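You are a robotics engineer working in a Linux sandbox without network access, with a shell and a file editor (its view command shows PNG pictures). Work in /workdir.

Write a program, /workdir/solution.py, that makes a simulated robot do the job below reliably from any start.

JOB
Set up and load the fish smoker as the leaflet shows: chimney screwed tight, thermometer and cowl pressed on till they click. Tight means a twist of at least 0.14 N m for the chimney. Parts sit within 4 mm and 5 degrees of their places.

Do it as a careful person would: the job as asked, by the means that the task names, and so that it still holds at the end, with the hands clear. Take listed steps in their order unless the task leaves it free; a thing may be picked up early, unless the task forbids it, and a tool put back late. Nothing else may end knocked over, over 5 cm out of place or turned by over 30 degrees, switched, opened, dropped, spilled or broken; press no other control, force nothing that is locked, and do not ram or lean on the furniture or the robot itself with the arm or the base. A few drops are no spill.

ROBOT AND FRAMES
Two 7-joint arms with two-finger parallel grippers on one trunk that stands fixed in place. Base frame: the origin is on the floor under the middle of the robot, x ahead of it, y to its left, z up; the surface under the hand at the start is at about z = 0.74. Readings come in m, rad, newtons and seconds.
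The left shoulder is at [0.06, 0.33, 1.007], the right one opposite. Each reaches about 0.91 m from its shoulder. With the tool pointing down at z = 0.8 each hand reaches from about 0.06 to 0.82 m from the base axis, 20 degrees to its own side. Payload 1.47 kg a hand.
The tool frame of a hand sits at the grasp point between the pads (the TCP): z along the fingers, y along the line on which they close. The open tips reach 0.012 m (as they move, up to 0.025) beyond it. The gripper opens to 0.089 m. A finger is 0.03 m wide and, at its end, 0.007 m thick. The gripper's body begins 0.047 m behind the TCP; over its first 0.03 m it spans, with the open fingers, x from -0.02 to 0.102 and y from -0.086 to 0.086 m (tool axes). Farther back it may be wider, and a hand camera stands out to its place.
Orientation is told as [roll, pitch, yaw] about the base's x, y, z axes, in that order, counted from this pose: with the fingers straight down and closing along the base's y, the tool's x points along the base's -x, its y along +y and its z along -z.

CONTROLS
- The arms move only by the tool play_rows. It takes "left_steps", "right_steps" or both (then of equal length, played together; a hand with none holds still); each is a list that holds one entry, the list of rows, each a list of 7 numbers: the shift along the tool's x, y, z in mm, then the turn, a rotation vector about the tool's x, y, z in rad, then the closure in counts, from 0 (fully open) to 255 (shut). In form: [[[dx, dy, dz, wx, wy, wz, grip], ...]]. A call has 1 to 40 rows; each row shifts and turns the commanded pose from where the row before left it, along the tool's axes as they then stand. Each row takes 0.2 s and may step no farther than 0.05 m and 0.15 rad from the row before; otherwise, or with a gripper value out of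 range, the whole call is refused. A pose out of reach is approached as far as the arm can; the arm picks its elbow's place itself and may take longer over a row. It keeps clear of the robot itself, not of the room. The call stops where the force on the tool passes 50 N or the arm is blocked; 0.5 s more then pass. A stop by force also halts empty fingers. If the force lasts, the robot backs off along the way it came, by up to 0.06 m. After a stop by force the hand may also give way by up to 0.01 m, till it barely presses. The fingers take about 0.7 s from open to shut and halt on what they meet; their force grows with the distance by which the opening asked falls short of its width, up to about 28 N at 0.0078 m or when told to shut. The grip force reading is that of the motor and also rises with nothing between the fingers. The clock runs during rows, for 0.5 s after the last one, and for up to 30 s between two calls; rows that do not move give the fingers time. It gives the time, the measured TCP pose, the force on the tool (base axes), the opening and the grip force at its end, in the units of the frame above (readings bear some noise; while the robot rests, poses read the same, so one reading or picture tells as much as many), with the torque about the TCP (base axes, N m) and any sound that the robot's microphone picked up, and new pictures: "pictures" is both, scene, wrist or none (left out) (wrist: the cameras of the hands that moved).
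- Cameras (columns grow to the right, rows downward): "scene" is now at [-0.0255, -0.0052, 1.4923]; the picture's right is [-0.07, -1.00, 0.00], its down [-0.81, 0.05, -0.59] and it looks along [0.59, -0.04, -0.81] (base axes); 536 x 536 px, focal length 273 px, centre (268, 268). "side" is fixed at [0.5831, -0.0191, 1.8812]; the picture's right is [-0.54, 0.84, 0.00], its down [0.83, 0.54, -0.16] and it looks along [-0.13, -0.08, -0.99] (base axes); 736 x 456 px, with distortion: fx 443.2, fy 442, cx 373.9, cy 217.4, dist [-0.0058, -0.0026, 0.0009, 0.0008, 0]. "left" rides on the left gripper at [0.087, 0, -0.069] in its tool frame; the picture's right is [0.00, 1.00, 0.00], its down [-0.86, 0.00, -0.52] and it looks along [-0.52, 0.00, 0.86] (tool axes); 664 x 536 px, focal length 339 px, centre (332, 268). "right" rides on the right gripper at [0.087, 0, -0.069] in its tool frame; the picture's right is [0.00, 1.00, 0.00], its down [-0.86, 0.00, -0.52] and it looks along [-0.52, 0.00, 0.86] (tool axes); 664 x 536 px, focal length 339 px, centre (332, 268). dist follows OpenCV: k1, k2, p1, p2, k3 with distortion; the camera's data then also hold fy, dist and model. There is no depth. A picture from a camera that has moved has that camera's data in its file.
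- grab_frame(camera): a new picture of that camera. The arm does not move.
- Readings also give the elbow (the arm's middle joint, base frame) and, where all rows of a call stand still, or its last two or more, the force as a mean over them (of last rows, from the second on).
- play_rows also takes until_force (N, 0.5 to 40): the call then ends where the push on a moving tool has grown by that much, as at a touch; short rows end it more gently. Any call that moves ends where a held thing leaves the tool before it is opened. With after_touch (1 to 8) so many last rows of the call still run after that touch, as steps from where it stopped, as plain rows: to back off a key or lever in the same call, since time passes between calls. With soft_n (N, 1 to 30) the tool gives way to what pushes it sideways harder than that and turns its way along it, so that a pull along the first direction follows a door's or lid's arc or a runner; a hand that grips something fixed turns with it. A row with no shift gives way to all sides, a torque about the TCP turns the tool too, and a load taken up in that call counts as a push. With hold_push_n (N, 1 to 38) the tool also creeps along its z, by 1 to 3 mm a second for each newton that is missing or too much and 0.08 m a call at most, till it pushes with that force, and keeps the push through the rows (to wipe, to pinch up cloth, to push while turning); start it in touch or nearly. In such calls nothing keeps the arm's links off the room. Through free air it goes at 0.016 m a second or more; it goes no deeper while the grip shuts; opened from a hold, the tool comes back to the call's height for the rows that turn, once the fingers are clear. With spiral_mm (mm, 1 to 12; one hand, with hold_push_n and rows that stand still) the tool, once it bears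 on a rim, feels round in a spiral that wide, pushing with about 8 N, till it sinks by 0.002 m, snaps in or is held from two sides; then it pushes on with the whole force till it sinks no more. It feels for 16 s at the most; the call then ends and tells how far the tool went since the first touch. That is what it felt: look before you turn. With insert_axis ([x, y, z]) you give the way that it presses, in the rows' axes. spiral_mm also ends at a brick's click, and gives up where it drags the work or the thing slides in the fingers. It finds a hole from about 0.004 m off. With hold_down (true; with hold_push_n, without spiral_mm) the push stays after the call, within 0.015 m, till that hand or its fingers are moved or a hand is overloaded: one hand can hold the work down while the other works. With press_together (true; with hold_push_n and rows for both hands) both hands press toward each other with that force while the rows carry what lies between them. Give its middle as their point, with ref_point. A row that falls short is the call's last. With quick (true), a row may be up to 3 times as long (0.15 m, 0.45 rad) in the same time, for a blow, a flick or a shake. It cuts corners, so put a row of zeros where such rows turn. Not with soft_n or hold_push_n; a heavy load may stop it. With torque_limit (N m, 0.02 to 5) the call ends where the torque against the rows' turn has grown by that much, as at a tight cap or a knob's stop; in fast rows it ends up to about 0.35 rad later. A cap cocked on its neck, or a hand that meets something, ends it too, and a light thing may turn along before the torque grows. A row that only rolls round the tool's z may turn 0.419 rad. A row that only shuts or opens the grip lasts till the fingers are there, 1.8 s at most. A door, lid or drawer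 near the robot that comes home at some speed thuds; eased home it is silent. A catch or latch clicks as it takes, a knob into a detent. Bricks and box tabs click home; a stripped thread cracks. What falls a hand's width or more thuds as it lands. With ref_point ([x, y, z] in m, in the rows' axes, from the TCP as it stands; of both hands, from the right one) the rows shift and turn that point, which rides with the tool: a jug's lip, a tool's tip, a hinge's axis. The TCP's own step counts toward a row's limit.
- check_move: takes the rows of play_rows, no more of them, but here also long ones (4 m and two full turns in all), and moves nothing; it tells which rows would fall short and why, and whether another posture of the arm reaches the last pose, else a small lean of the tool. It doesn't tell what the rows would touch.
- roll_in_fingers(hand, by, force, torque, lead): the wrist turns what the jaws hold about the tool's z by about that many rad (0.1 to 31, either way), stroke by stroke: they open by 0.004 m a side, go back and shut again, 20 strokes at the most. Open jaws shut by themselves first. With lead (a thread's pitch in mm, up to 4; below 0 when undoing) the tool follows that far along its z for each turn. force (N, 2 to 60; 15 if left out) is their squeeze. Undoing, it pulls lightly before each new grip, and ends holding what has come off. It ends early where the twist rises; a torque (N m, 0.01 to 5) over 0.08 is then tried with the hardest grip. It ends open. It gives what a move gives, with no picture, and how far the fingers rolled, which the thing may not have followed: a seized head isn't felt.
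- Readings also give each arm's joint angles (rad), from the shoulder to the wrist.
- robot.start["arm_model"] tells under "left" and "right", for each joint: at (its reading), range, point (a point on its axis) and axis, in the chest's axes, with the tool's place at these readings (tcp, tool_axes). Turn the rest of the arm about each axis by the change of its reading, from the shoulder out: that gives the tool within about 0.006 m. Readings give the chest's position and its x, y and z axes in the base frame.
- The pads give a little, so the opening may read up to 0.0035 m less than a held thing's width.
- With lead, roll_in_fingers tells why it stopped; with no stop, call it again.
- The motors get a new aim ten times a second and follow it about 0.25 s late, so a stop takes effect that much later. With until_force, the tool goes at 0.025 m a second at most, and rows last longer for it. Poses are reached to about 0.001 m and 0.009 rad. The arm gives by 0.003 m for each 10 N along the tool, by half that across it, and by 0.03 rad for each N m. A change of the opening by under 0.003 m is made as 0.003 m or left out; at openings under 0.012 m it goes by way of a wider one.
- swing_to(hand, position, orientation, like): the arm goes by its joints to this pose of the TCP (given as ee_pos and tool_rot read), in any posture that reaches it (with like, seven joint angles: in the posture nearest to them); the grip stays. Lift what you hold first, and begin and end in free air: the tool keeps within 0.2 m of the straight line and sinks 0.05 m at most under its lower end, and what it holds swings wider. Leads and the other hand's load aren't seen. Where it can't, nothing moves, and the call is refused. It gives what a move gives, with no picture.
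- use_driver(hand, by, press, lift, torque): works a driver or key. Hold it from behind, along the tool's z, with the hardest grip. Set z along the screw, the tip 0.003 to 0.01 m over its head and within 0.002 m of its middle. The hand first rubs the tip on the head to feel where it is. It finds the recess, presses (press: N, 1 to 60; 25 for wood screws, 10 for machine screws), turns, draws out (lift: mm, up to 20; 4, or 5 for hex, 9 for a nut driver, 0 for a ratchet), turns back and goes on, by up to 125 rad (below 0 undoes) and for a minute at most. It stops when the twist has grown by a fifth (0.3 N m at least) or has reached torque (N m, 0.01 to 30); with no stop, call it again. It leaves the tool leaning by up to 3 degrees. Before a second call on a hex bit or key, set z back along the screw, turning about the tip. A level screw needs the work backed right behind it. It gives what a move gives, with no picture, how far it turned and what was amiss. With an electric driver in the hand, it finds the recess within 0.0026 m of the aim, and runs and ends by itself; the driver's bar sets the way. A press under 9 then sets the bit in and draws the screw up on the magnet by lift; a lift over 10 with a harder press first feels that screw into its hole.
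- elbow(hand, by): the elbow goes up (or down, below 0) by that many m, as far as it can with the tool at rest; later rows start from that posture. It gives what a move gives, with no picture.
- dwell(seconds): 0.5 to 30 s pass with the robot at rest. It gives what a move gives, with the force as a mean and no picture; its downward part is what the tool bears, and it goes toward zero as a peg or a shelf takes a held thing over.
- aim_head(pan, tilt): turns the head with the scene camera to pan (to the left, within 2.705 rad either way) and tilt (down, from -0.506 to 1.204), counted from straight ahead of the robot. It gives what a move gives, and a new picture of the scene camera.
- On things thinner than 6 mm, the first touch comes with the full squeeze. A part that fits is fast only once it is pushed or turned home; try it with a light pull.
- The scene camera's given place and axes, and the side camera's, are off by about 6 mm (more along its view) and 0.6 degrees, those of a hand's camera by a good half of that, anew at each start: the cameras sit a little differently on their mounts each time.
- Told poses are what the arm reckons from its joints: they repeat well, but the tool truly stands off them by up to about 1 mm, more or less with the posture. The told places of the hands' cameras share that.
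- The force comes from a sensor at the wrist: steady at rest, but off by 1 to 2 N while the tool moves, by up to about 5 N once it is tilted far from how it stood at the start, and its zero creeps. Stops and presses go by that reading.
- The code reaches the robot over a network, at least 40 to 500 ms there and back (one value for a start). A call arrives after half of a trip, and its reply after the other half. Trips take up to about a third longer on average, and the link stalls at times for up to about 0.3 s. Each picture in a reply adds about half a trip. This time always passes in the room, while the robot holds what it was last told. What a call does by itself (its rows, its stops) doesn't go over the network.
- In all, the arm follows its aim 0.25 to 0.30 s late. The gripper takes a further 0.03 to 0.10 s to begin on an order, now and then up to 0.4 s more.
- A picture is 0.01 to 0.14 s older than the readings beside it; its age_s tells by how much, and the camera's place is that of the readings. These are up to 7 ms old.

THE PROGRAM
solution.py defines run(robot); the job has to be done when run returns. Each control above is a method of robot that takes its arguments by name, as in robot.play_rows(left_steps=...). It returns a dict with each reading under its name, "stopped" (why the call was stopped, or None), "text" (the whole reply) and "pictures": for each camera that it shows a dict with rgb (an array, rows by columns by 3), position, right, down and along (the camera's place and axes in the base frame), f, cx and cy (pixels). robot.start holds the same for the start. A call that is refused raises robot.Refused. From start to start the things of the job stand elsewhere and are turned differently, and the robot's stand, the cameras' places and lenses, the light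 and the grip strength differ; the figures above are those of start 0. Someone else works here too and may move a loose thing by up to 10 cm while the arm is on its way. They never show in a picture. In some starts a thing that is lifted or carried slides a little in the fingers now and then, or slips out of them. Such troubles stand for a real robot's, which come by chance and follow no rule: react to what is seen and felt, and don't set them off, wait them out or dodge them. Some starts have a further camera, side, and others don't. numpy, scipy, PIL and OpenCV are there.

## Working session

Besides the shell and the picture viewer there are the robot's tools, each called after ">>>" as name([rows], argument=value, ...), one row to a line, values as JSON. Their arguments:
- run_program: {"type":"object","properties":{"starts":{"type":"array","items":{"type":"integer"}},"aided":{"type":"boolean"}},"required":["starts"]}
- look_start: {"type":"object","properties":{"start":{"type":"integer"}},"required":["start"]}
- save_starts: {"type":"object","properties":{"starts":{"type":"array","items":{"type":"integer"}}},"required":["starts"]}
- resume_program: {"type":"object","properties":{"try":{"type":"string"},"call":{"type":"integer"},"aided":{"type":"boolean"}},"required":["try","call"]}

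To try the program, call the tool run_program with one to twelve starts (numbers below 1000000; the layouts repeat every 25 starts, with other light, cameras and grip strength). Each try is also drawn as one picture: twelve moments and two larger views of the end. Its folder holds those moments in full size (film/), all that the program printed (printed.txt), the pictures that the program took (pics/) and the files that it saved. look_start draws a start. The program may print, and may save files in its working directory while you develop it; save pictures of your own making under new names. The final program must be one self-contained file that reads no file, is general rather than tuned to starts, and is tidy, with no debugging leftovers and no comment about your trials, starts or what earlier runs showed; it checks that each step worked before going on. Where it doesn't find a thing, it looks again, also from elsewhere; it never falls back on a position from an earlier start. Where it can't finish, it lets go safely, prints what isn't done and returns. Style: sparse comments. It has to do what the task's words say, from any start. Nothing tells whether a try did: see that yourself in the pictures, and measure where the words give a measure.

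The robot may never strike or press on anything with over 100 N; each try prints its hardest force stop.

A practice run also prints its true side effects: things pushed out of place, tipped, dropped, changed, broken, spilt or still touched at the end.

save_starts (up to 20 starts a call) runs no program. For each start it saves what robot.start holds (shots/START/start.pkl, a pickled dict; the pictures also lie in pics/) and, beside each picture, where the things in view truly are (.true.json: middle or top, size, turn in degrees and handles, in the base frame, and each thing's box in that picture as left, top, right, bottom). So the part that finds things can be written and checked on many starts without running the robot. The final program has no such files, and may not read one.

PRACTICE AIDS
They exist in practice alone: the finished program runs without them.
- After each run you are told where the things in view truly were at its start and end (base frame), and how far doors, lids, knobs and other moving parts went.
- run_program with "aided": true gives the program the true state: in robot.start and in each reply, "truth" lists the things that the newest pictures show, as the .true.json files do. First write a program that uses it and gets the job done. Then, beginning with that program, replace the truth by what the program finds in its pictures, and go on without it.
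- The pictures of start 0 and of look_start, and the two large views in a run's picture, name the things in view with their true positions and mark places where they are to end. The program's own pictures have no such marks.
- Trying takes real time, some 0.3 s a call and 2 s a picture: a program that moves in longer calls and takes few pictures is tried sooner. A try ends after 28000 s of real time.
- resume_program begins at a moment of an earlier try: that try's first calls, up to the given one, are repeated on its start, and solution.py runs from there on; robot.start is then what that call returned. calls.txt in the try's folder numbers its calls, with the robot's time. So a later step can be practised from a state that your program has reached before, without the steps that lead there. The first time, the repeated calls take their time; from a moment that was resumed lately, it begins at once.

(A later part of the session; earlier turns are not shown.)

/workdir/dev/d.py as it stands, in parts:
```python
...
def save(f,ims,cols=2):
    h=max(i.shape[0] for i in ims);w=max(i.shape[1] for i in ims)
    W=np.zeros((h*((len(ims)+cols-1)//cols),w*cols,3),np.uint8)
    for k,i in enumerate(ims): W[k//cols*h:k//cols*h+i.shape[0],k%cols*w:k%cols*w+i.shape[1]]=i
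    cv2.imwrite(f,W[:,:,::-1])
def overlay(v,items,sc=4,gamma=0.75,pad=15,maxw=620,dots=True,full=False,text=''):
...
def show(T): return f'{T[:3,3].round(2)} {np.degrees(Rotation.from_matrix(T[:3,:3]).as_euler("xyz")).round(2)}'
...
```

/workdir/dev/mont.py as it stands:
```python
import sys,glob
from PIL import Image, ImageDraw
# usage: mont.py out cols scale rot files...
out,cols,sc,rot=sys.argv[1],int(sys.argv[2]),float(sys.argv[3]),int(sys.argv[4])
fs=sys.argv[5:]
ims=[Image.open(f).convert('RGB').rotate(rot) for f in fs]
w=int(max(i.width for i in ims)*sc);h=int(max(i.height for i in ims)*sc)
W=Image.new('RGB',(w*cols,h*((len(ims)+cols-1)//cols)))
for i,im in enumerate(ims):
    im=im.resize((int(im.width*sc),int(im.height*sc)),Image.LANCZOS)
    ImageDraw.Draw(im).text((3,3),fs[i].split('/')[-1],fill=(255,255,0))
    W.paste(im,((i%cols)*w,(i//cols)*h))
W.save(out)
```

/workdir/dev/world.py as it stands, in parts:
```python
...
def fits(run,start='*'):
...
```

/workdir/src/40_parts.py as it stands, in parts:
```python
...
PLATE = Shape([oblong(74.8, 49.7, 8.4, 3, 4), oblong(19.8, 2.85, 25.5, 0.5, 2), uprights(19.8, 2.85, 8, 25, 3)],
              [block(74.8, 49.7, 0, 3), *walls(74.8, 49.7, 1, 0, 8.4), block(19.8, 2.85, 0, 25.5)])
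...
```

>>> run_program(starts=[50,29,32,37])

```text
start 50: the program ran to its end; ended at 1468 s after 559 calls; force stops 0; side effects: none; picture: runs/023_start50/film.png
truly, at the start (base frame, m): fire box middle [0.561, -0.093, 0.767], turned -97.0 degrees; drip plate middle [0.417, 0.32, 0.766], turned 142.0 degrees; smoke chamber middle [0.598, -0.393, 0.811], turned -90.0 degrees; wood chip pan middle [0.407, 0.116, 0.755], turned -89.0 degrees; wood chip pan middle [0.489, 0.118, 0.755], turned -89.0 degrees; sprat rod middle [0.612, 0.302, 0.81], turned -89.0 degrees; salmon rod middle [0.614, 0.138, 0.814], turned -89.0 degrees; sprat rod middle [0.612, 0.261, 0.81], turned -89.0 degrees; sprat rod middle [0.613, 0.22, 0.81], turned -89.0 degrees; salmon rod middle [0.615, 0.097, 0.814], turned -89.0 degrees; sprat rod middle [0.614, 0.179, 0.81], turned -89.0 degrees; smoker lid middle [0.426, -0.394, 0.764], turned -90.0 degrees; thermometer middle [0.46, 0.034, 0.767], turned 42.0 degrees; chimney middle [0.324, -0.076, 0.757], turned -18.0 degrees; chimney cowl middle [0.338, -0.155, 0.762], turned -176.0 degrees; fittings holder middle [0.384, -0.087, 0.763], turned -93.0 degrees
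truly, at the end (base frame, m): fire box middle [0.561, -0.093, 0.767], turned -97.0 degrees; drip plate middle [0.562, -0.093, 0.791], turned -97.0 degrees; smoke chamber middle [0.561, -0.092, 0.852], turned 83.0 degrees; wood chip pan middle [0.566, -0.062, 0.76], turned 83.0 degrees; wood chip pan middle [0.557, -0.123, 0.76], turned 83.0 degrees; sprat rod middle [0.572, -0.013, 0.86], turned -98.0 degrees; salmon rod middle [0.555, -0.139, 0.864], turned -97.0 degrees; sprat rod middle [0.564, -0.076, 0.86], turned -97.0 degrees; sprat rod middle [0.559, -0.108, 0.86], turned -98.0 degrees; salmon rod middle [0.568, -0.045, 0.864], turned -97.0 degrees; sprat rod middle [0.551, -0.171, 0.86], turned -97.0 degrees; smoker lid middle [0.561, -0.092, 0.935], turned -98.0 degrees; thermometer middle [0.57, -0.029, 0.928], turned 43.0 degrees; chimney middle [0.551, -0.159, 0.95], turned 92.0 degrees; chimney cowl middle [0.551, -0.159, 0.981], turned -62.0 degrees; smoker tray middle [0.511, -0.394, 0.746], turned -90.0 degrees
down chimney [-0.  -0.2  5.9] [0.  0.2 1.2] stopped in row 17 (right hand): the forc
1158/440 roll chimney 18.483 [ 551.4 -158.8  992. ] the twist at the wrist rose to the torque asked for
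1161/442 twist chimney 0.15
1162/443 twist chimney 0.26
1169/449 91 fit chimney [-1.3 -1.7 -0.1 -0.1  1.   0. ] 0.53
1169/449 misfit chimney [2.1 1. ] set()
1180/454 92 fit thermometer [-0.7 -1.6  1.9  0.1  0.1  0. ] 0.4
Trying again: the fingers met something at the thermometer.
1221/475 locate lid (array([561.3, -91.7, 913.5]), -98) 0.47
1221/475 locate rod (array([615.1, 203.1, 737.9]), -89) 0.41
1221/475 locate board (array([382.7, -86.3, 735.7]), -92) 0.7
1269/481 93 study thermometer (array([459.8,  35.1, 768.4]), [0.02, 0.36, -0.93]) 0.6
1300/489 94 study cowl (array([ 337.7, -156. ,  760.4]), [-0.47, 0.02, 0.88]) 0.75
1323/496 95 fit thermometer [-0.6 -0.5  1.1 -0.   0.4  0. ] 0.43
1334/501 grip thermometer right 4.1 25.4 lean 41 [ 1.4 -0.1 -1.2] [ 0.6  0.9  0.6  1.5 -1.   1.5 -0.4]
1340/503 96 held thermometer [-0.9 -2.4  1.8 -0.5  1.2 -2.1] 0.46
1348/507 97 fit thermometer [ 0.2 -0.8 -0.7 -0.  -0.1 -0. ] 0.7
1354/510 grip thermometer left 37.7 28.3 lean 41 [-0.1 -1.2  0.3] [ 0.5  0.6  0.1  1.4  0.5  1.6 -2.1]
1370/516 98 held thermometer [ 0.4 -0.3 -0.6 -0.7 -0.4  0. ] 0.55
1370/516 99 fit lid [-0.4 -0.1 -1.   0.   0.1 -0.6] 0.66
1372/518 100 held thermometer [ 0.2  0.  -0.1  0.2 -0.3 -0. ] 0.57
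1372/518 101 fit lid [-0.1  0.1 -0.9  0.   0.   0. ] 0.64
1380/520 down thermometer [-0.2 -0.2 10.6] [ 0.  -1.2  0.5] stopped in row 28 (left hand): the force
1394/525 down thermometer [1.1 0.2 1.9] [-0.5 -0.2  0.6] stopped in row 36 (left hand): the force
1400/530 102 fit thermometer [-1.2  0.4  1.2  0.8  1.9 -0. ] 0.69
1400/530 misfit thermometer [1.7 2.1] {'snap'}
1412/535 103 fit cowl [ 0.7  0.3  0.3  4.  -3.8 -0. ] 0.71
1423/540 grip cowl left 41.4 27.3 lean 17 [-0.7  0.   0.1] [ 0.9  0.5  0.3  2.  -0.7  0.6 -1.2]
1428/542 104 held cowl [-1.2 -0.7 -0.2 -2.8  2.8 -1. ] 0.58
1428/542 105 fit chimney [ 0.9  1.9 -1.5  0.1  0.2  0. ] 0.49
1430/544 106 held cowl [ 0.1 -0.   0.3 -1.1  2.  -0.5] 0.58
1430/544 107 fit chimney [-0.2  0.2 -0.6  0.4  1.  -0. ] 0.53
1436/546 down cowl [ 0.2 -0.7  1.4] [-0.5  0.7  1.2] stopped in row 20 (left hand): the force
1459/553 down cowl [1.8 0.5 2.3] [-0.5  0.4  3.4] stopped in row 33 (right hand): the forc
1464/558 108 fit cowl [-0.  -0.9 -0.9 -0.3 -0.9 -0. ] 0.65
1464/558 misfit cowl [1.3 1. ] {'snap'}
The smoker is set up and loaded.

start 29: the program ran to its end; ended at 907 s after 398 calls; force stops 0; side effects: none; picture: runs/023_start29/film.png
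truly, at the start (base frame, m): fire box middle [0.61, -0.04, 0.767], turned 81.0 degrees; drip plate middle [0.491, 0.364, 0.766], turned 167.0 degrees; smoke chamber middle [0.646, -0.356, 0.811], turned -93.0 degrees; wood chip pan middle [0.456, 0.17, 0.755], turned -88.0 degrees; wood chip pan middle [0.542, 0.192, 0.755], turned 52.0 degrees; sprat rod middle [0.656, 0.36, 0.81], turned -88.0 degrees; salmon rod middle [0.662, 0.196, 0.814], turned -88.0 degrees; sprat rod middle [0.658, 0.319, 0.81], turned -88.0 degrees; sprat rod middle [0.659, 0.278, 0.81], turned -88.0 degrees; salmon rod middle [0.663, 0.155, 0.814], turned -88.0 degrees; sprat rod middle [0.66, 0.237, 0.81], turned -88.0 degrees; smoker lid middle [0.474, -0.347, 0.764], turned -93.0 degrees; thermometer middle [0.393, 0.039, 0.762], turned 93.0 degrees; chimney middle [0.397, -0.053, 0.763], turned -37.0 degrees; chimney cowl middle [0.467, -0.158, 0.761], turned -132.0 degrees; fittings holder middle [0.436, -0.05, 0.763], turned -85.0 degrees
truly, at the end (base frame, m): fire box middle [0.61, -0.04, 0.767], turned 81.0 degrees; drip plate middle [0.612, -0.04, 0.791], turned 81.0 degrees; smoke chamber middle [0.61, -0.04, 0.852], turned -98.0 degrees; wood chip pan middle [0.615, -0.009, 0.76], turned 81.0 degrees; wood chip pan middle [0.606, -0.071, 0.76], turned 81.0 degrees; sprat rod middle [0.623, 0.04, 0.86], turned -98.0 degrees; salmon rod middle [0.605, -0.088, 0.864], turned -98.0 degrees; sprat rod middle [0.609, -0.056, 0.86], turned -99.0 degrees; sprat rod middle [0.613, -0.024, 0.86], turned -98.0 degrees; salmon rod middle [0.619, 0.007, 0.864], turned -98.0 degrees; sprat rod middle [0.599, -0.119, 0.86], turned -99.0 degrees; smoker lid middle [0.611, -0.04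, 0.935], turned -99.0 degrees; thermometer middle [0.62, 0.023, 0.928], turned -159.0 degrees; chimney middle [0.6, -0.107, 0.95], turned -139.0 degrees; chimney cowl middle [0.6, -0.107, 0.981], turned -80.0 degrees; smoker tray middle [0.559, -0.352, 0.746], turned -93.0 degrees
/303 69 study cowl (array([ 467.5, -157.4,  759.2]), [0.16, -0.39, 0.91]) 0.69
646/308 70 fit chimney [-0.1 -0.2 -0.   0.4  0.6  0. ] 0.43
656/313 grip chimney left 33.9 27.8 lean 26 [ 0.2  1.1 -0.4] [ 0.7  0.4  0.2  2.1 -0.9  0.7 -0.6]
661/315 71 held chimney [-1.  -0.1 -1.1 -0.2 -0.8  0.5] 0.39
669/319 72 fit chimney [ 1.7  0.  -0.8 -1.  -0.4 -0. ] 0.44
675/322 grip chimney right 27.5 28.4 lean 46 [-0.9 -2.2  1.5] [ 0.6  0.  -0.4  2.3  0.9  1.2 -2.2]
687/327 73 held chimney [ 0.   0.2 -0.7  0.9 -0.5  0. ] 0.38
687/327 74 fit lid [ 0.2 -0.4 -0.3  0.4 -0.1  0.2] 0.54
689/329 75 held chimney [ 0.1  0.2  0.1  0.4 -0.1  0.1] 0.43
689/329 76 fit lid [ 0.  -0.1 -0.5  0.3 -0.2 -0.1] 0.57
695/331 down chimney [-0.9 -0.   5.7] [-0.7  0.2  0. ] stopped in row 18 (right hand): the forc
756/332 roll chimney 17.977 [ 599.8 -107.4  992.6]
776/333 roll chimney 0.367 [ 599.9 -107.6  992.7] the twist at the wrist rose to the torque asked for
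779/335 twist chimney 0.16
780/336 twist chimney 0.2
787/342 77 fit chimney [ 1.6 -0.3 -0.6 -0.3  0.7  0. ] 0.48
787/342 misfit chimney [1.7 0.8] set()
800/348 78 fit thermometer [ 0.7 -0.2  1.  -0.5 -0.1 -0. ] 0.57
817/354 grip thermometer left 37.7 27.5 lean 0 [-0.2  1.1 -0.7] [-1.3 -0.5  2.   2.3  0.7  0.7 -0.3]
822/356 79 held thermometer [-0.6  0.2 -1.2 -0.4  0.1 -0. ] 0.48
822/356 80 fit lid [ 1.3  0.  -1.5 -0.2  0.2 -0.3] 0.64
824/358 81 held thermometer [ 0.7 -0.5  1.5  0.3  0.8  0. ] 0.51
824/358 82 fit lid [-0.   0.  -1.6 -0.1  0.2 -0. ] 0.64
831/360 down thermometer [-0.1  0.1 12.1] [ 0.8  1.  -0.2] stopped in row 27 (left hand): the force
845/365 down thermometer [1.4 0.1 1.7] [-0.4  1.6 -0.6] stopped in row 34 (left hand): the force
850/370 83 fit thermometer [ 0.6 -0.3 -0.3 -0.2 -0.1  0. ] 0.62
850/370 misfit thermometer [0.7 0.2] {'snap'}
862/376 84 fit cowl [-0.8  0.6  0.7  0.3  0.1  0. ] 0.49
872/381 grip cowl right 41.5 28.2 lean 26 [0.1 0.3 0.2] [0.  0.3 0.2 2.3 0.6 0.7 1.3]
876/383 85 held cowl [-0.1 -0.5  0.3 -1.   0.5 -0. ] 0.64
876/383 86 fit chimney [-1.9 -0.6 -2.2  0.1  0.4 -0. ] 0.47
878/385 87 held cowl [-0.   0.  -0.   0.   0.2  0. ] 0.65
878/385 88 fit chimney [ 0.1 -0.1 -2.   0.   0.3 -0. ] 0.46
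884/387 down cowl [ 0.4 -0.3  2.6] [-0.5 -0.5  1.4] stopped in row 20 (right hand): the forc
898/392 down cowl [ 1.2 -0.1  4. ] [-1.4 -0.3  1.7] stopped in row 34 (right hand): the forc
903/397 89 fit cowl [-0.   0.8  0.6  0.6  0.   0. ] 0.64
903/397 misfit cowl [0.9 0.6] {'snap'}
The smoker is set up and loaded.

start 32: the program ran to its end; ended at 399 s after 190 calls; force stops 0; side effects: none; picture: runs/023_start32/film.png
truly, at the start (base frame, m): fire box middle [0.681, -0.132, 0.767], turned -88.0 degrees; drip plate middle [0.508, 0.263, 0.766], turned 4.0 degrees; smoke chamber middle [0.757, -0.469, 0.811], turned -97.0 degrees; wood chip pan middle [0.515, 0.076, 0.755], turned -88.0 degrees; wood chip pan middle [0.607, 0.068, 0.755], turned 104.0 degrees; sprat rod middle [0.717, 0.264, 0.81], turned -88.0 degrees; salmon rod middle [0.721, 0.1, 0.814], turned -88.0 degrees; sprat rod middle [0.718, 0.223, 0.81], turned -88.0 degrees; sprat rod middle [0.719, 0.182, 0.81], turned -88.0 degrees; salmon rod middle [0.722, 0.059, 0.814], turned -88.0 degrees; sprat rod middle [0.72, 0.141, 0.81], turned -88.0 degrees; smoker lid middle [0.586, -0.448, 0.764], turned -97.0 degrees; thermometer middle [0.52, -0.081, 0.778], turned -149.0 degrees; chimney middle [0.539, -0.142, 0.778], turned -82.0 degrees; chimney cowl middle [0.523, -0.206, 0.766], turned 94.0 degrees; fittings holder middle [0.539, -0.142, 0.763], turned -82.0 degrees
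truly, at the end (base frame, m): fire box middle [0.681, -0.132, 0.767], turned -88.0 degrees; drip plate middle [0.513, 0.267, 0.766], turned 3.0 degrees; smoke chamber middle [0.757, -0.469, 0.811], turned -97.0 degrees; wood chip pan middle [0.683, -0.163, 0.76], turned -87.0 degrees; wood chip pan middle [0.679, -0.101, 0.76], turned 92.0 degrees; sprat rod middle [0.717, 0.264, 0.81], turned -88.0 degrees; salmon rod middle [0.721, 0.1, 0.814], turned -88.0 degrees; sprat rod middle [0.718, 0.223, 0.81], turned -88.0 degrees; sprat rod middle [0.719, 0.182, 0.81], turned -88.0 degrees; salmon rod middle [0.722, 0.059, 0.814], turned -88.0 degrees; sprat rod middle [0.72, 0.141, 0.81], turned -88.0 degrees; smoker lid middle [0.586, -0.448, 0.764], turned -97.0 degrees; thermometer middle [0.52, -0.081, 0.778], turned -149.0 degrees; chimney middle [0.539, -0.142, 0.778], turned -82.0 degrees; chimney cowl middle [0.523, -0.206, 0.766], turned 94.0 degrees
-0.2 -0. ] 0.63
114/57 down pan [0.8 0.2 0.8] [-0.1 -0.1  1.1] stopped in row 17 (right hand): the forc
119/62 12 fit pan [ 0.9 -0.8  1.3  0.1  0.1  0.4] 0.54
119/62 misfit pan [2.8 0.4] set()
127/67 13 fit plate [-0.4 -1.5 -2.2 -1.3  1.6 -0.5] 0.66
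Trying again: the fingers met something at the drip plate.
168/90 locate box (array([ 679.4, -132.9,  739.2]), -88) 0.5
168/90 locate rod (array([719.8, 160.6, 736.6]), -89) 0.63
168/90 locate board (array([ 537.7, -142.3,  738.4]), -82) 0.62
168/90 locate plate (array([508.2, 264.4, 748.8]), -176) 0.65
168/90 locate chamber (array([ 756.2, -468.8,  742.6]), -97) 0.46
168/90 locate lid (array([ 585.1, -448.2,  743.9]), -97) 0.55
191/96 14 fit plate [-0.5 -1.9 -2.7 -1.2  1.7 -0.7] 0.65
Trying again: the fingers met something at the drip plate.
230/117 locate box (array([ 679.5, -132.3,  739.4]), -87) 0.52
230/117 locate rod (array([719.7, 161.5, 737.1]), -89) 0.66
230/117 locate board (array([ 537.8, -142.2,  737.5]), -82) 0.64
230/117 locate plate (array([509.2, 265.9, 748.9]), -175) 0.66
230/117 locate chamber (array([ 755.7, -469. ,  743. ]), -97) 0.46
230/117 locate lid (array([ 584.9, -448.2,  743.7]), -97) 0.57
248/122 15 fit plate [-1.2 -1.2  0.4 -0.1  0.   0.2] 0.64
Trying again: the fingers met something at the drip plate.
294/147 locate box (array([ 679.8, -132.7,  738.6]), -88) 0.51
294/147 locate rod (array([719.8, 161.3, 736.2]), -89) 0.62
294/147 locate board (array([ 537.7, -142. ,  738.2]), -82) 0.64
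294/147 locate plate (array([508.4, 265.1, 748.8]), -176) 0.64
294/147 locate chamber (array([ 755.9, -469. ,  742.3]), -97) 0.46
294/147 locate lid (array([ 584.9, -448.1,  742.9]), -97) 0.54
318/153 16 fit plate [-0.  -1.6 -1.  -2.8  2.4 -0.9] 0.66
Trying again: the fingers met something at the drip plate.
358/176 locate box (array([ 679.8, -133.4,  739. ]), -88) 0.51
358/176 locate rod (array([720.1, 160.4, 737. ]), -89) 0.62
358/176 locate board (array([ 537.6, -142.3,  738.7]), -82) 0.62
358/176 locate plate (array([509.7, 265.7, 748.2]), -176) 0.61
358/176 locate chamber (array([ 756.4, -469. ,  742.7]), -97) 0.46
358/176 locate lid (array([ 585.2, -448.3,  743.2]), -97) 0.56
379/182 17 fit plate [-0.2 -1.8 -1.8 -1.   2.6 -1.1] 0.66
Trying again: the fingers met something at the drip plate.
Giving up: the drip plate does not get into its place.
Not done: drip plate, smoke chamber, sprat rod, sprat rod, sprat rod, sprat rod, salmon rod, salmon rod, smoker lid, chimney, thermometer, chimney cowl

start 37: the program ran to its end; ended at 889 s after 400 calls; force stops 0; side effects: none; picture: runs/023_start37/film.png
truly, at the start (base frame, m): fire box middle [0.558, -0.089, 0.767], turned 176.0 degrees; drip plate middle [0.395, 0.223, 0.765], turned 6.0 degrees; smoke chamber middle [0.576, -0.438, 0.811], turned -92.0 degrees; wood chip pan middle [0.41, 0.101, 0.755], turned 2.0 degrees; wood chip pan middle [0.48, 0.074, 0.755], turned -89.0 degrees; sprat rod middle [0.602, 0.258, 0.81], turned -89.0 degrees; salmon rod middle [0.605, 0.094, 0.814], turned -89.0 degrees; sprat rod middle [0.603, 0.217, 0.81], turned -89.0 degrees; sprat rod middle [0.603, 0.176, 0.81], turned -89.0 degrees; salmon rod middle [0.605, 0.053, 0.814], turned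 -89.0 degrees; sprat rod middle [0.604, 0.135, 0.81], turned -89.0 degrees; smoker lid middle [0.404, -0.432, 0.764], turned -92.0 degrees; thermometer middle [0.349, -0.035, 0.757], turned -58.0 degrees; chimney middle [0.39, -0.161, 0.769], turned -54.0 degrees; chimney cowl middle [0.378, -0.223, 0.766], turned -3.0 degrees; rod stand middle [0.519, 0.155, 0.792], turned -89.0 degrees
truly, at the end (base frame, m): fire box middle [0.558, -0.089, 0.767], turned 176.0 degrees; drip plate middle [0.559, -0.089, 0.791], turned -4.0 degrees; smoke chamber middle [0.559, -0.088, 0.852], turned -4.0 degrees; wood chip pan middle [0.589, -0.092, 0.76], turned -5.0 degrees; wood chip pan middle [0.527, -0.087, 0.76], turned -4.0 degrees; sprat rod middle [0.48, -0.083, 0.86], turned 176.0 degrees; salmon rod middle [0.511, -0.085, 0.864], turned -4.0 degrees; sprat rod middle [0.543, -0.088, 0.86], turned 176.0 degrees; sprat rod middle [0.576, -0.089, 0.86], turned 176.0 degrees; salmon rod middle [0.607, -0.092, 0.864], turned 176.0 degrees; sprat rod middle [0.639, -0.093, 0.86], turned -4.0 degrees; smoker lid middle [0.558, -0.088, 0.935], turned 176.0 degrees; thermometer middle [0.622, -0.093, 0.928], turned -38.0 degrees; chimney middle [0.491, -0.083, 0.95], turned -3.0 degrees; chimney cowl middle [0.491, -0.083, 0.981], turned 142.0 degrees; smoker tray middle [0.489, -0.435, 0.746], turned -92.0 degrees
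,  765.2]), [0.01, -0.0, 1.0]) 0.61
595/302 69 fit chimney [-0.6 -0.4 -0.6  0.1 -0.1 -0. ] 0.51
617/308 70 fit chimney [-0.1  1.4 -1.3 -0.5  0.1 -0. ] 0.46
633/313 grip chimney right 34.3 26.4 lean 31 [-1.1 -0.1  2.3] [-0.4  0.2  0.7  2.6  0.9  0.6  2.1]
641/315 71 held chimney [-0.3  0.5  2.6 -1.7 -0.3  0. ] 0.41
649/319 72 fit chimney [ 0.8 -1.  -0.5 -0.7 -0.5  0. ] 0.32
654/322 grip chimney left 28.1 26.8 lean 25 [-0.5  2.8  0. ] [0.3 0.4 0.5 1.8 0.3 1.  0.7]
667/328 73 held chimney [ 1.3  0.  -0.8 -0.  -0.6 -0. ] 0.46
667/328 74 fit lid [ 0.5  1.4 -1.1 -0.1  0.2  0.3] 0.6
669/330 75 held chimney [ 0.1 -0.  -0.2 -0.1  0.   0. ] 0.47
669/330 76 fit lid [ 0.   0.1 -1.1 -0.1  0.1  0. ] 0.59
674/332 down chimney [0.  0.  5.9] [-0.8  0.9  0.4] stopped in row 17 (left hand): the force
736/333 roll chimney 17.977 [491.4 -83.5 993.7]
758/334 roll chimney 0.541 [491.1 -83.5 993.5] the twist at the wrist rose to the torque asked for
761/336 twist chimney 0.12
762/337 twist chimney 0.22
768/343 77 fit chimney [ 1.1 -1.2 -0.7 -1.   0.1 -0. ] 0.51
768/343 misfit chimney [1.8 1. ] set()
775/348 78 fit thermometer [-1.6 -0.1 -3.2 -5.2 -3.4 -0. ] 0.65
785/353 grip thermometer left 37.3 26.4 lean 26 [ 0.3  0.8 -0.9] [ 0.8  0.5  0.3  1.9 -0.6  1.1  0.4]
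789/355 79 held thermometer [-0.4  1.2  3.2  4.4  0.3 -4.1] 0.58
789/355 80 fit lid [ 0.7 -0.8 -1.4 -0.2 -0.1 -0.1] 0.65
791/357 81 held thermometer [ 0.2  0.1  0.1  0.4 -0.6 -0.8] 0.51
791/357 82 fit lid [ 0.   0.1 -1.4 -0.1 -0.1 -0. ] 0.63
799/359 down thermometer [ 0.3  0.4 12.6] [0.3 0.1 1.5] stopped in row 28 (left hand): the force
822/366 down thermometer [2.3 0.4 2.6] [-1.6 -0.3  2. ] stopped in row 35 (right hand): the forc
826/371 83 fit thermometer [ 0.5 -1.2  0.8 -0.8  0.5  0. ] 0.56
826/371 misfit thermometer [1.5 0.9] {'snap'}
840/377 84 fit cowl [-5.2  1.9 -0.2 -4.2 -0.5  0. ] 0.47
850/382 grip cowl left 41.6 27.2 lean 4 [-0.5  0.6  0.3] [ 0.7  0.8  0.4  1.6 -0.4  0.8 -0.3]
856/384 85 held cowl [-0.  -1.  -0.1  3.7 -0.1  0. ] 0.63
856/384 86 fit chimney [-0.6  1.9 -1.9  0.3  0.2  0. ] 0.4
858/386 87 held cowl [-0. -0. -0. -0.  0. -0.] 0.62
858/386 88 fit chimney [ 0.   0.3 -1.7  0.6  0.3  0. ] 0.42
864/388 down cowl [ 0.1 -0.3  1.4] [-0.5  0.9  1. ] stopped in row 20 (left hand): the force
878/393 down cowl [ 1.  -0.6  3.3] [-1.1  1.1  1.6] stopped in row 34 (left hand): the force
882/398 89 fit cowl [ 0.1  0.3  0.1 -0.9 -0.2 -0. ] 0.61
882/398 misfit cowl [0.3 0.9] {'snap'}
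The smoker is set up and loaded.
```

```bash
cd /workdir && grep -n -i -B3 -A1 "trying" runs/023_start50/printed.txt runs/023_start29/printed.txt runs/023_start37/printed.txt | cut -c1-200; ls runs/023_start32; grep -n -A14 "^--- 7[0-3] " runs/023_start32/texts.txt | cut -c1-220 | head -70
```

```text
runs/023_start50/printed.txt-115-681/318 71 study thermometer (array([ 361.1, -279.5,  760.4]), [-0.04, 0.11, -0.99]) 0.31
runs/023_start50/printed.txt-116-710/324 72 study cowl (array([ 338.4, -155.7,  760.6]), [-0.46, 0.03, 0.89]) 0.73
runs/023_start50/printed.txt-117-721/329 73 fit chimney [ 1.3  1.  -0.6 -0.2  1.  -0. ] 0.51
runs/023_start50/printed.txt:118:Trying again: the fingers met something at the chimney.
runs/023_start50/printed.txt-119-760/350 locate lid (array([561.5, -91.6, 913.4]), -98) 0.49
--
runs/023_start50/printed.txt-146-1169/449 91 fit chimney [-1.3 -1.7 -0.1 -0.1  1.   0. ] 0.53
runs/023_start50/printed.txt-147-1169/449 misfit chimney [2.1 1. ] set()
runs/023_start50/printed.txt-148-1180/454 92 fit thermometer [-0.7 -1.6  1.9  0.1  0.1  0. ] 0.4
runs/023_start50/printed.txt:149:Trying again: the fingers met something at the thermometer.
runs/023_start50/printed.txt-150-1221/475 locate lid (array([561.3, -91.7, 913.5]), -98) 0.47
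calls.txt
ck_018_survey.pkl
ck_041_wood_chip_pan.pkl
ck_062_wood_chip_pan.pkl
ck_090_survey.pkl
ck_117_survey.pkl
ck_147_survey.pkl
ck_176_survey.pkl
f001_fit_pan.jpg
f002_held_pan.jpg
f003_fit_box.jpg
f004_held_pan.jpg
f005_fit_box.jpg
f006_fit_pan.jpg
f007_fit_pan.jpg
f008_held_pan.jpg
f009_fit_box.jpg
f010_held_pan.jpg
f011_fit_box.jpg
f012_fit_pan.jpg
f013_fit_plate.jpg
f014_fit_plate.jpg
f015_fit_plate.jpg
f016_fit_plate.jpg
f017_fit_plate.jpg
film
film.png
fits.pkl
pics
printed.txt
solution.py
texts.txt
1168:--- 70 play_rows {'pictures': 'none'}
1169-time: 131.1
1170-left_ee_pos: [0.2986, 0.44, 1.0799]
1171-left_tool_rot: [0.0, 0.003, -3.138]
1172-left_force: [0.3, -0.1, 0.0]
1173-left_mean force: [0.2, -0.1, -0.05]
1174-left_wrist_torque: [0.01, 0.04, 0.01]
1175-left_opening: 0.0888
1176-left_grasp_force: 0.0
1177-left_joint angles: [0.096, -0.801, -0.328, 2.332, -0.234, 1.58, -0.136]
1178-left_elbow: [-0.1131, 0.364, 1.247]
1179-right_ee_pos: [0.4826, 0.2623, 0.8179]
1180-right_tool_rot: [-0.014, 0.433, -3.086]
1181-right_force: [0.6, -0.7, -0.3]
1182-right_mean force: [0.83, -0.5, -0.71]
--
1192:--- 71 play_rows {'pictures': 'none', 'until_force': 6}
1193-time: 134.2
1194-left_ee_pos: [0.2986, 0.44, 1.0799]
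1195-left_tool_rot: [0.0, 0.003, -3.138]
1196-left_force: [0.2, -0.1, 0.0]
1197-left_wrist_torque: [0.01, 0.03, 0.01]
1198-left_opening: 0.0888
1199-left_grasp_force: 0.0
1200-left_joint angles: [0.096, -0.801, -0.328, 2.332, -0.234, 1.58, -0.136]
1201-left_elbow: [-0.1131, 0.364, 1.247]
1202-right_ee_pos: [0.4992, 0.2651, 0.7864]
1203-right_tool_rot: [-0.014, 0.431, -3.086]
1204-right_force: [0.7, -1.0, 0.2]
1205-right_wrist_torque: [0.08, 0.03, 0.06]
1206-right_opening: 0.0185
--
1215:--- 72 play_rows {'pictures': 'none'}
1216-time: 135.7
1217-left_ee_pos: [0.2986, 0.44, 1.0799]
1218-left_tool_rot: [0.0, 0.003, -3.138]
1219-left_force: [0.2, -0.2, 0.0]
1220-left_mean force: [0.26, -0.07, -0.08]
1221-left_wrist_torque: [0.02, 0.04, 0.0]
1222-left_opening: 0.0888
1223-left_grasp_force: 0.0
1224-left_joint angles: [0.096, -0.801, -0.328, 2.332, -0.234, 1.58, -0.136]
1225-left_elbow: [-0.1131, 0.364, 1.247]
1226-right_ee_pos: [0.4721, 0.2616, 0.8401]
1227-right_tool_rot: [-0.019, 0.436, -3.086]
1228-right_force: [0.6, -0.8, -0.5]
1229-right_mean force: [0.32, -1.05, -0.34]
--
1239:--- 73 play_rows {'pictures': 'none'}
1240-time: 141.5
1241-left_ee_pos: [0.2986, 0.44, 1.0799]
1242-left_tool_rot: [0.0, 0.003, -3.138]
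1243-left_force: [-0.1, 0.1, -0.2]
1244-left_mean force: [0.0, 0.06, -0.11]
1245-left_wrist_torque: [-0.01, -0.03, 0.0]
1246-left_opening: 0.0888
1247-left_grasp_force: 0.1
1248-left_joint angles: [0.096, -0.801, -0.328, 2.332, -0.234, 1.58, -0.138]
1249-left_elbow: [-0.1131, 0.364, 1.247]
1250-right_ee_pos: [0.3001, -0.4397, 1.0811]
1251-right_tool_rot: [0.004, 0.003, 3.14]
1252-right_force: [0.0, 0.0, 0.2]
1253-right_mean force: [-0.22, -0.41, 0.2]
```

```bash
cd /workdir && python dev/mont.py /tmp/m.png 3 0.8 0 runs/023_start32/f01[3-7]*.jpg
```

```text
(no output)
```

View /tmp/m.png

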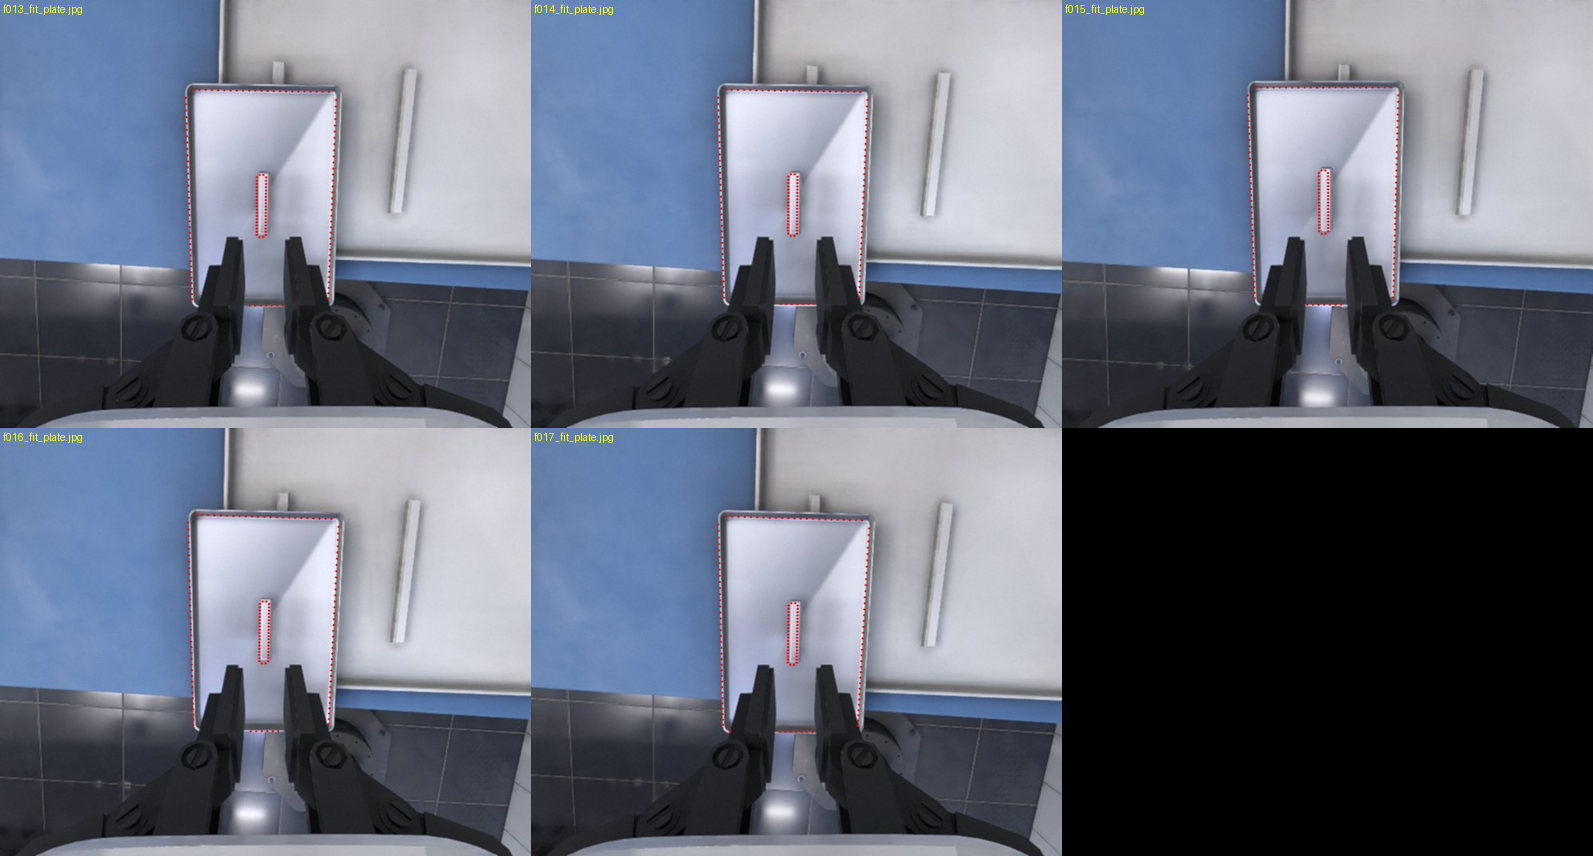

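```bash
cd /workdir && sed -n '105,150p' runs/023_start50/printed.txt | cut -c1-170; cat > dev/a1.py <<'E'
from world import *
ims=[]
for s in (50,29,32,37):
    F=fits(23,s)
    for n,f in F.items():
        if f['name']=='drip plate' and f['kind']=='fit':
            print(s,n,show(f['T0']),'->',show(f['T']),round(f['score'],2),len(f['views']))
            if len(ims)<4 and (not ims or last!=s): ims.append(overlay(f['views'][-1],[(PLATE,f['T'])],sc=3,maxw=760));last=s
save('/tmp/m.png',ims,4)
E
cd dev && python a1.py
```

```text
478/261 down lid [ 0.5 -0.1  0. ] [ 0.   0.4 -3.4] stopped in row 15 (right hand): the forc
483/266 66 fit lid [-0.1  0.1 -0.2 -0.1 -0.  -0.2] 0.62
483/266 misfit lid [0.6 0.2] set()
513/282 locate lid (array([562.6, -91.8, 913.5]), -98) 0.49
513/282 locate rod (array([615. , 202.5, 738. ]), -89) 0.4
513/282 locate board (array([385.7, -86. , 736.9]), -93) 0.7
553/288 67 study chimney (array([323.5, -75.8, 756.1]), [-0.35, -0.94, 0.03]) 0.55
580/295 68 study chimney (array([280.6,  65.8, 758.4]), [0.0, 0.86, -0.51]) 0.16
632/303 69 study thermometer (array([459.6,  35.2, 766.5]), [0.0, 0.37, -0.93]) 0.59
662/312 70 study thermometer (array([391.2,  76.8, 756.6]), [-0.93, -0.02, 0.37]) 0.38
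681/318 71 study thermometer (array([ 361.1, -279.5,  760.4]), [-0.04, 0.11, -0.99]) 0.31
710/324 72 study cowl (array([ 338.4, -155.7,  760.6]), [-0.46, 0.03, 0.89]) 0.73
721/329 73 fit chimney [ 1.3  1.  -0.6 -0.2  1.  -0. ] 0.51
Trying again: the fingers met something at the chimney.
760/350 locate lid (array([561.5, -91.6, 913.4]), -98) 0.49
760/350 locate rod (array([615.4, 202.3, 738. ]), -89) 0.4
760/350 locate board (array([385.7, -86.2, 736.4]), -93) 0.69
799/357 74 study chimney (array([323.6, -75.7, 756.2]), [-0.34, -0.94, 0.0]) 0.53
823/363 75 study chimney (array([323.4, -76. , 756.3]), [-0.35, -0.94, 0.03]) 0.54
853/371 76 study chimney (array([ 267.8, -187. ,  764.7]), [1.0, -0.01, 0.1]) 0.15
911/380 77 study thermometer (array([459. ,  35.1, 768.8]), [0.02, 0.35, -0.94]) 0.59
931/386 78 study thermometer (array([460.4,  34.5, 765.9]), [-0.04, 0.44, -0.9]) 0.56
954/392 79 study thermometer (array([ 656.6, -284.9,  754.6]), [0.01, 0.85, 0.52]) 0.38
982/398 80 study thermometer (array([389.7,  78.3, 755.7]), [-0.94, -0.02, 0.35]) 0.31
1015/405 81 study cowl (array([ 338.6, -155.2,  760. ]), [-0.46, 0.03, 0.89]) 0.77
1026/410 82 fit chimney [ 1.4  1.2 -1.1 -0.3  1.   0. ] 0.48
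1036/415 grip chimney left 33.3 27.4 lean 10 [ 1.8 -0.4  7.4] [-1.3 -0.4  2.4  2.4  0.5  0.4 -1.2]
1044/418 83 held chimney [ 3.   0.9 -0.2 -0.7 -0.3 -0.4] 0.5
1052/422 84 fit chimney [-0.8 -1.2 -2.  -1.3  0.5  0. ] 0.49
1059/425 grip chimney right 27.8 27.5 lean 32 [1.3 0.8 3.2] [ 0.7  0.2 -0.3  1.9  0.5  1.4 -2.1]
1072/431 85 held chimney [ 0.1  0.1 -0.9  0.7  0.4 -0. ] 0.46
1072/431 86 fit lid [ 0.9  0.7 -2.2 -0.2 -0.6  0.1] 0.62
1074/433 87 held chimney [-0.1  0.1  0.   0.2  0.2 -0. ] 0.45
1074/433 88 fit lid [-0.1  0.2 -1.9 -0.1 -0.5 -0. ] 0.58
1079/435 down chimney [ 0.9 -0.5  9.3] [0.1 0.2 0.8] stopped in row 14 (right hand): the forc
1080/437 89 held chimney [ 0.  -0.6  0.1 -1.   0.4  0.3] 0.45
1080/437 90 fit lid [ 0.2 -0.1 -2.1 -0.3 -0.4  0.1] 0.58
1086/439 down chimney [-0.  -0.2  5.9] [0.  0.2 1.2] stopped in row 17 (right hand): the forc
1158/440 roll chimney 18.483 [ 551.4 -158.8  992. ] the twist at the wrist rose to the torque asked for
1161/442 twist chimney 0.15
1162/443 twist chimney 0.26
1169/449 91 fit chimney [-1.3 -1.7 -0.1 -0.1  1.   0. ] 0.53
1169/449 misfit chimney [2.1 1. ] set()
1180/454 92 fit thermometer [-0.7 -1.6  1.9  0.1  0.1  0. ] 0.4
Trying again: the fingers met something at the thermometer.
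1221/475 locate lid (array([561.3, -91.7, 913.5]), -98) 0.47
50 13 [418.19 324.61 745.68] [  0.76   0.55 -37.83] -> [417.68 320.46 752.03] [  0.77  -0.24 -38.27] 0.76 2
50 18 [562.07 -93.07 778.35] [ 0.09 -0.   82.32] -> [562.18 -92.16 778.57] [-0.09 -0.17 82.38] 0.66 2
29 13 [493.71 365.57 742.73] [ -0.73  -1.34 -13.62] -> [491.59 363.68 750.97] [ -0.82   0.29 -13.57] 0.57 2
29 18 [611.36 -39.9  778.16] [  0.25  -0.11 -98.66] -> [611.67 -40.13 778.55] [  1.11  -0.07 -98.64] 0.72 2
32 13 [505.9  263.31 748.3 ] [   0.63   -1.6  -175.76] -> [506.16 264.8  746.09] [  -0.68   -0.03 -176.27] 0.66 2
32 14 [508.18 264.4  748.84] [   0.67   -1.94 -175.6 ] -> [508.4  266.25 746.11] [  -0.54   -0.22 -176.31] 0.65 2
32 15 [508.4  266.25 746.11] [  -0.54   -0.22 -176.31] -> [509.5  267.48 746.55] [  -0.59   -0.17 -176.15] 0.64 2
32 16 [508.4  265.06 748.83] [   0.64   -2.29 -175.67] -> [508.28 266.64 747.84] [  -2.17    0.07 -176.61] 0.66 2
32 17 [509.74 265.66 748.18] [   0.46   -2.56 -175.65] -> [509.74 267.43 746.34] [  -0.57    0.07 -176.71] 0.66 2
37 13 [393.76 223.7  748.27] [-7.22  1.3   5.99] -> [393.72 223.1  751.08] [-1.53  0.33  5.85] 0.59 2
37 18 [557.99 -88.38 777.42] [-0.32  0.09 -4.04] -> [559.72 -87.86 778.84] [-0.65  0.24 -4.1 ] 0.63 2
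```

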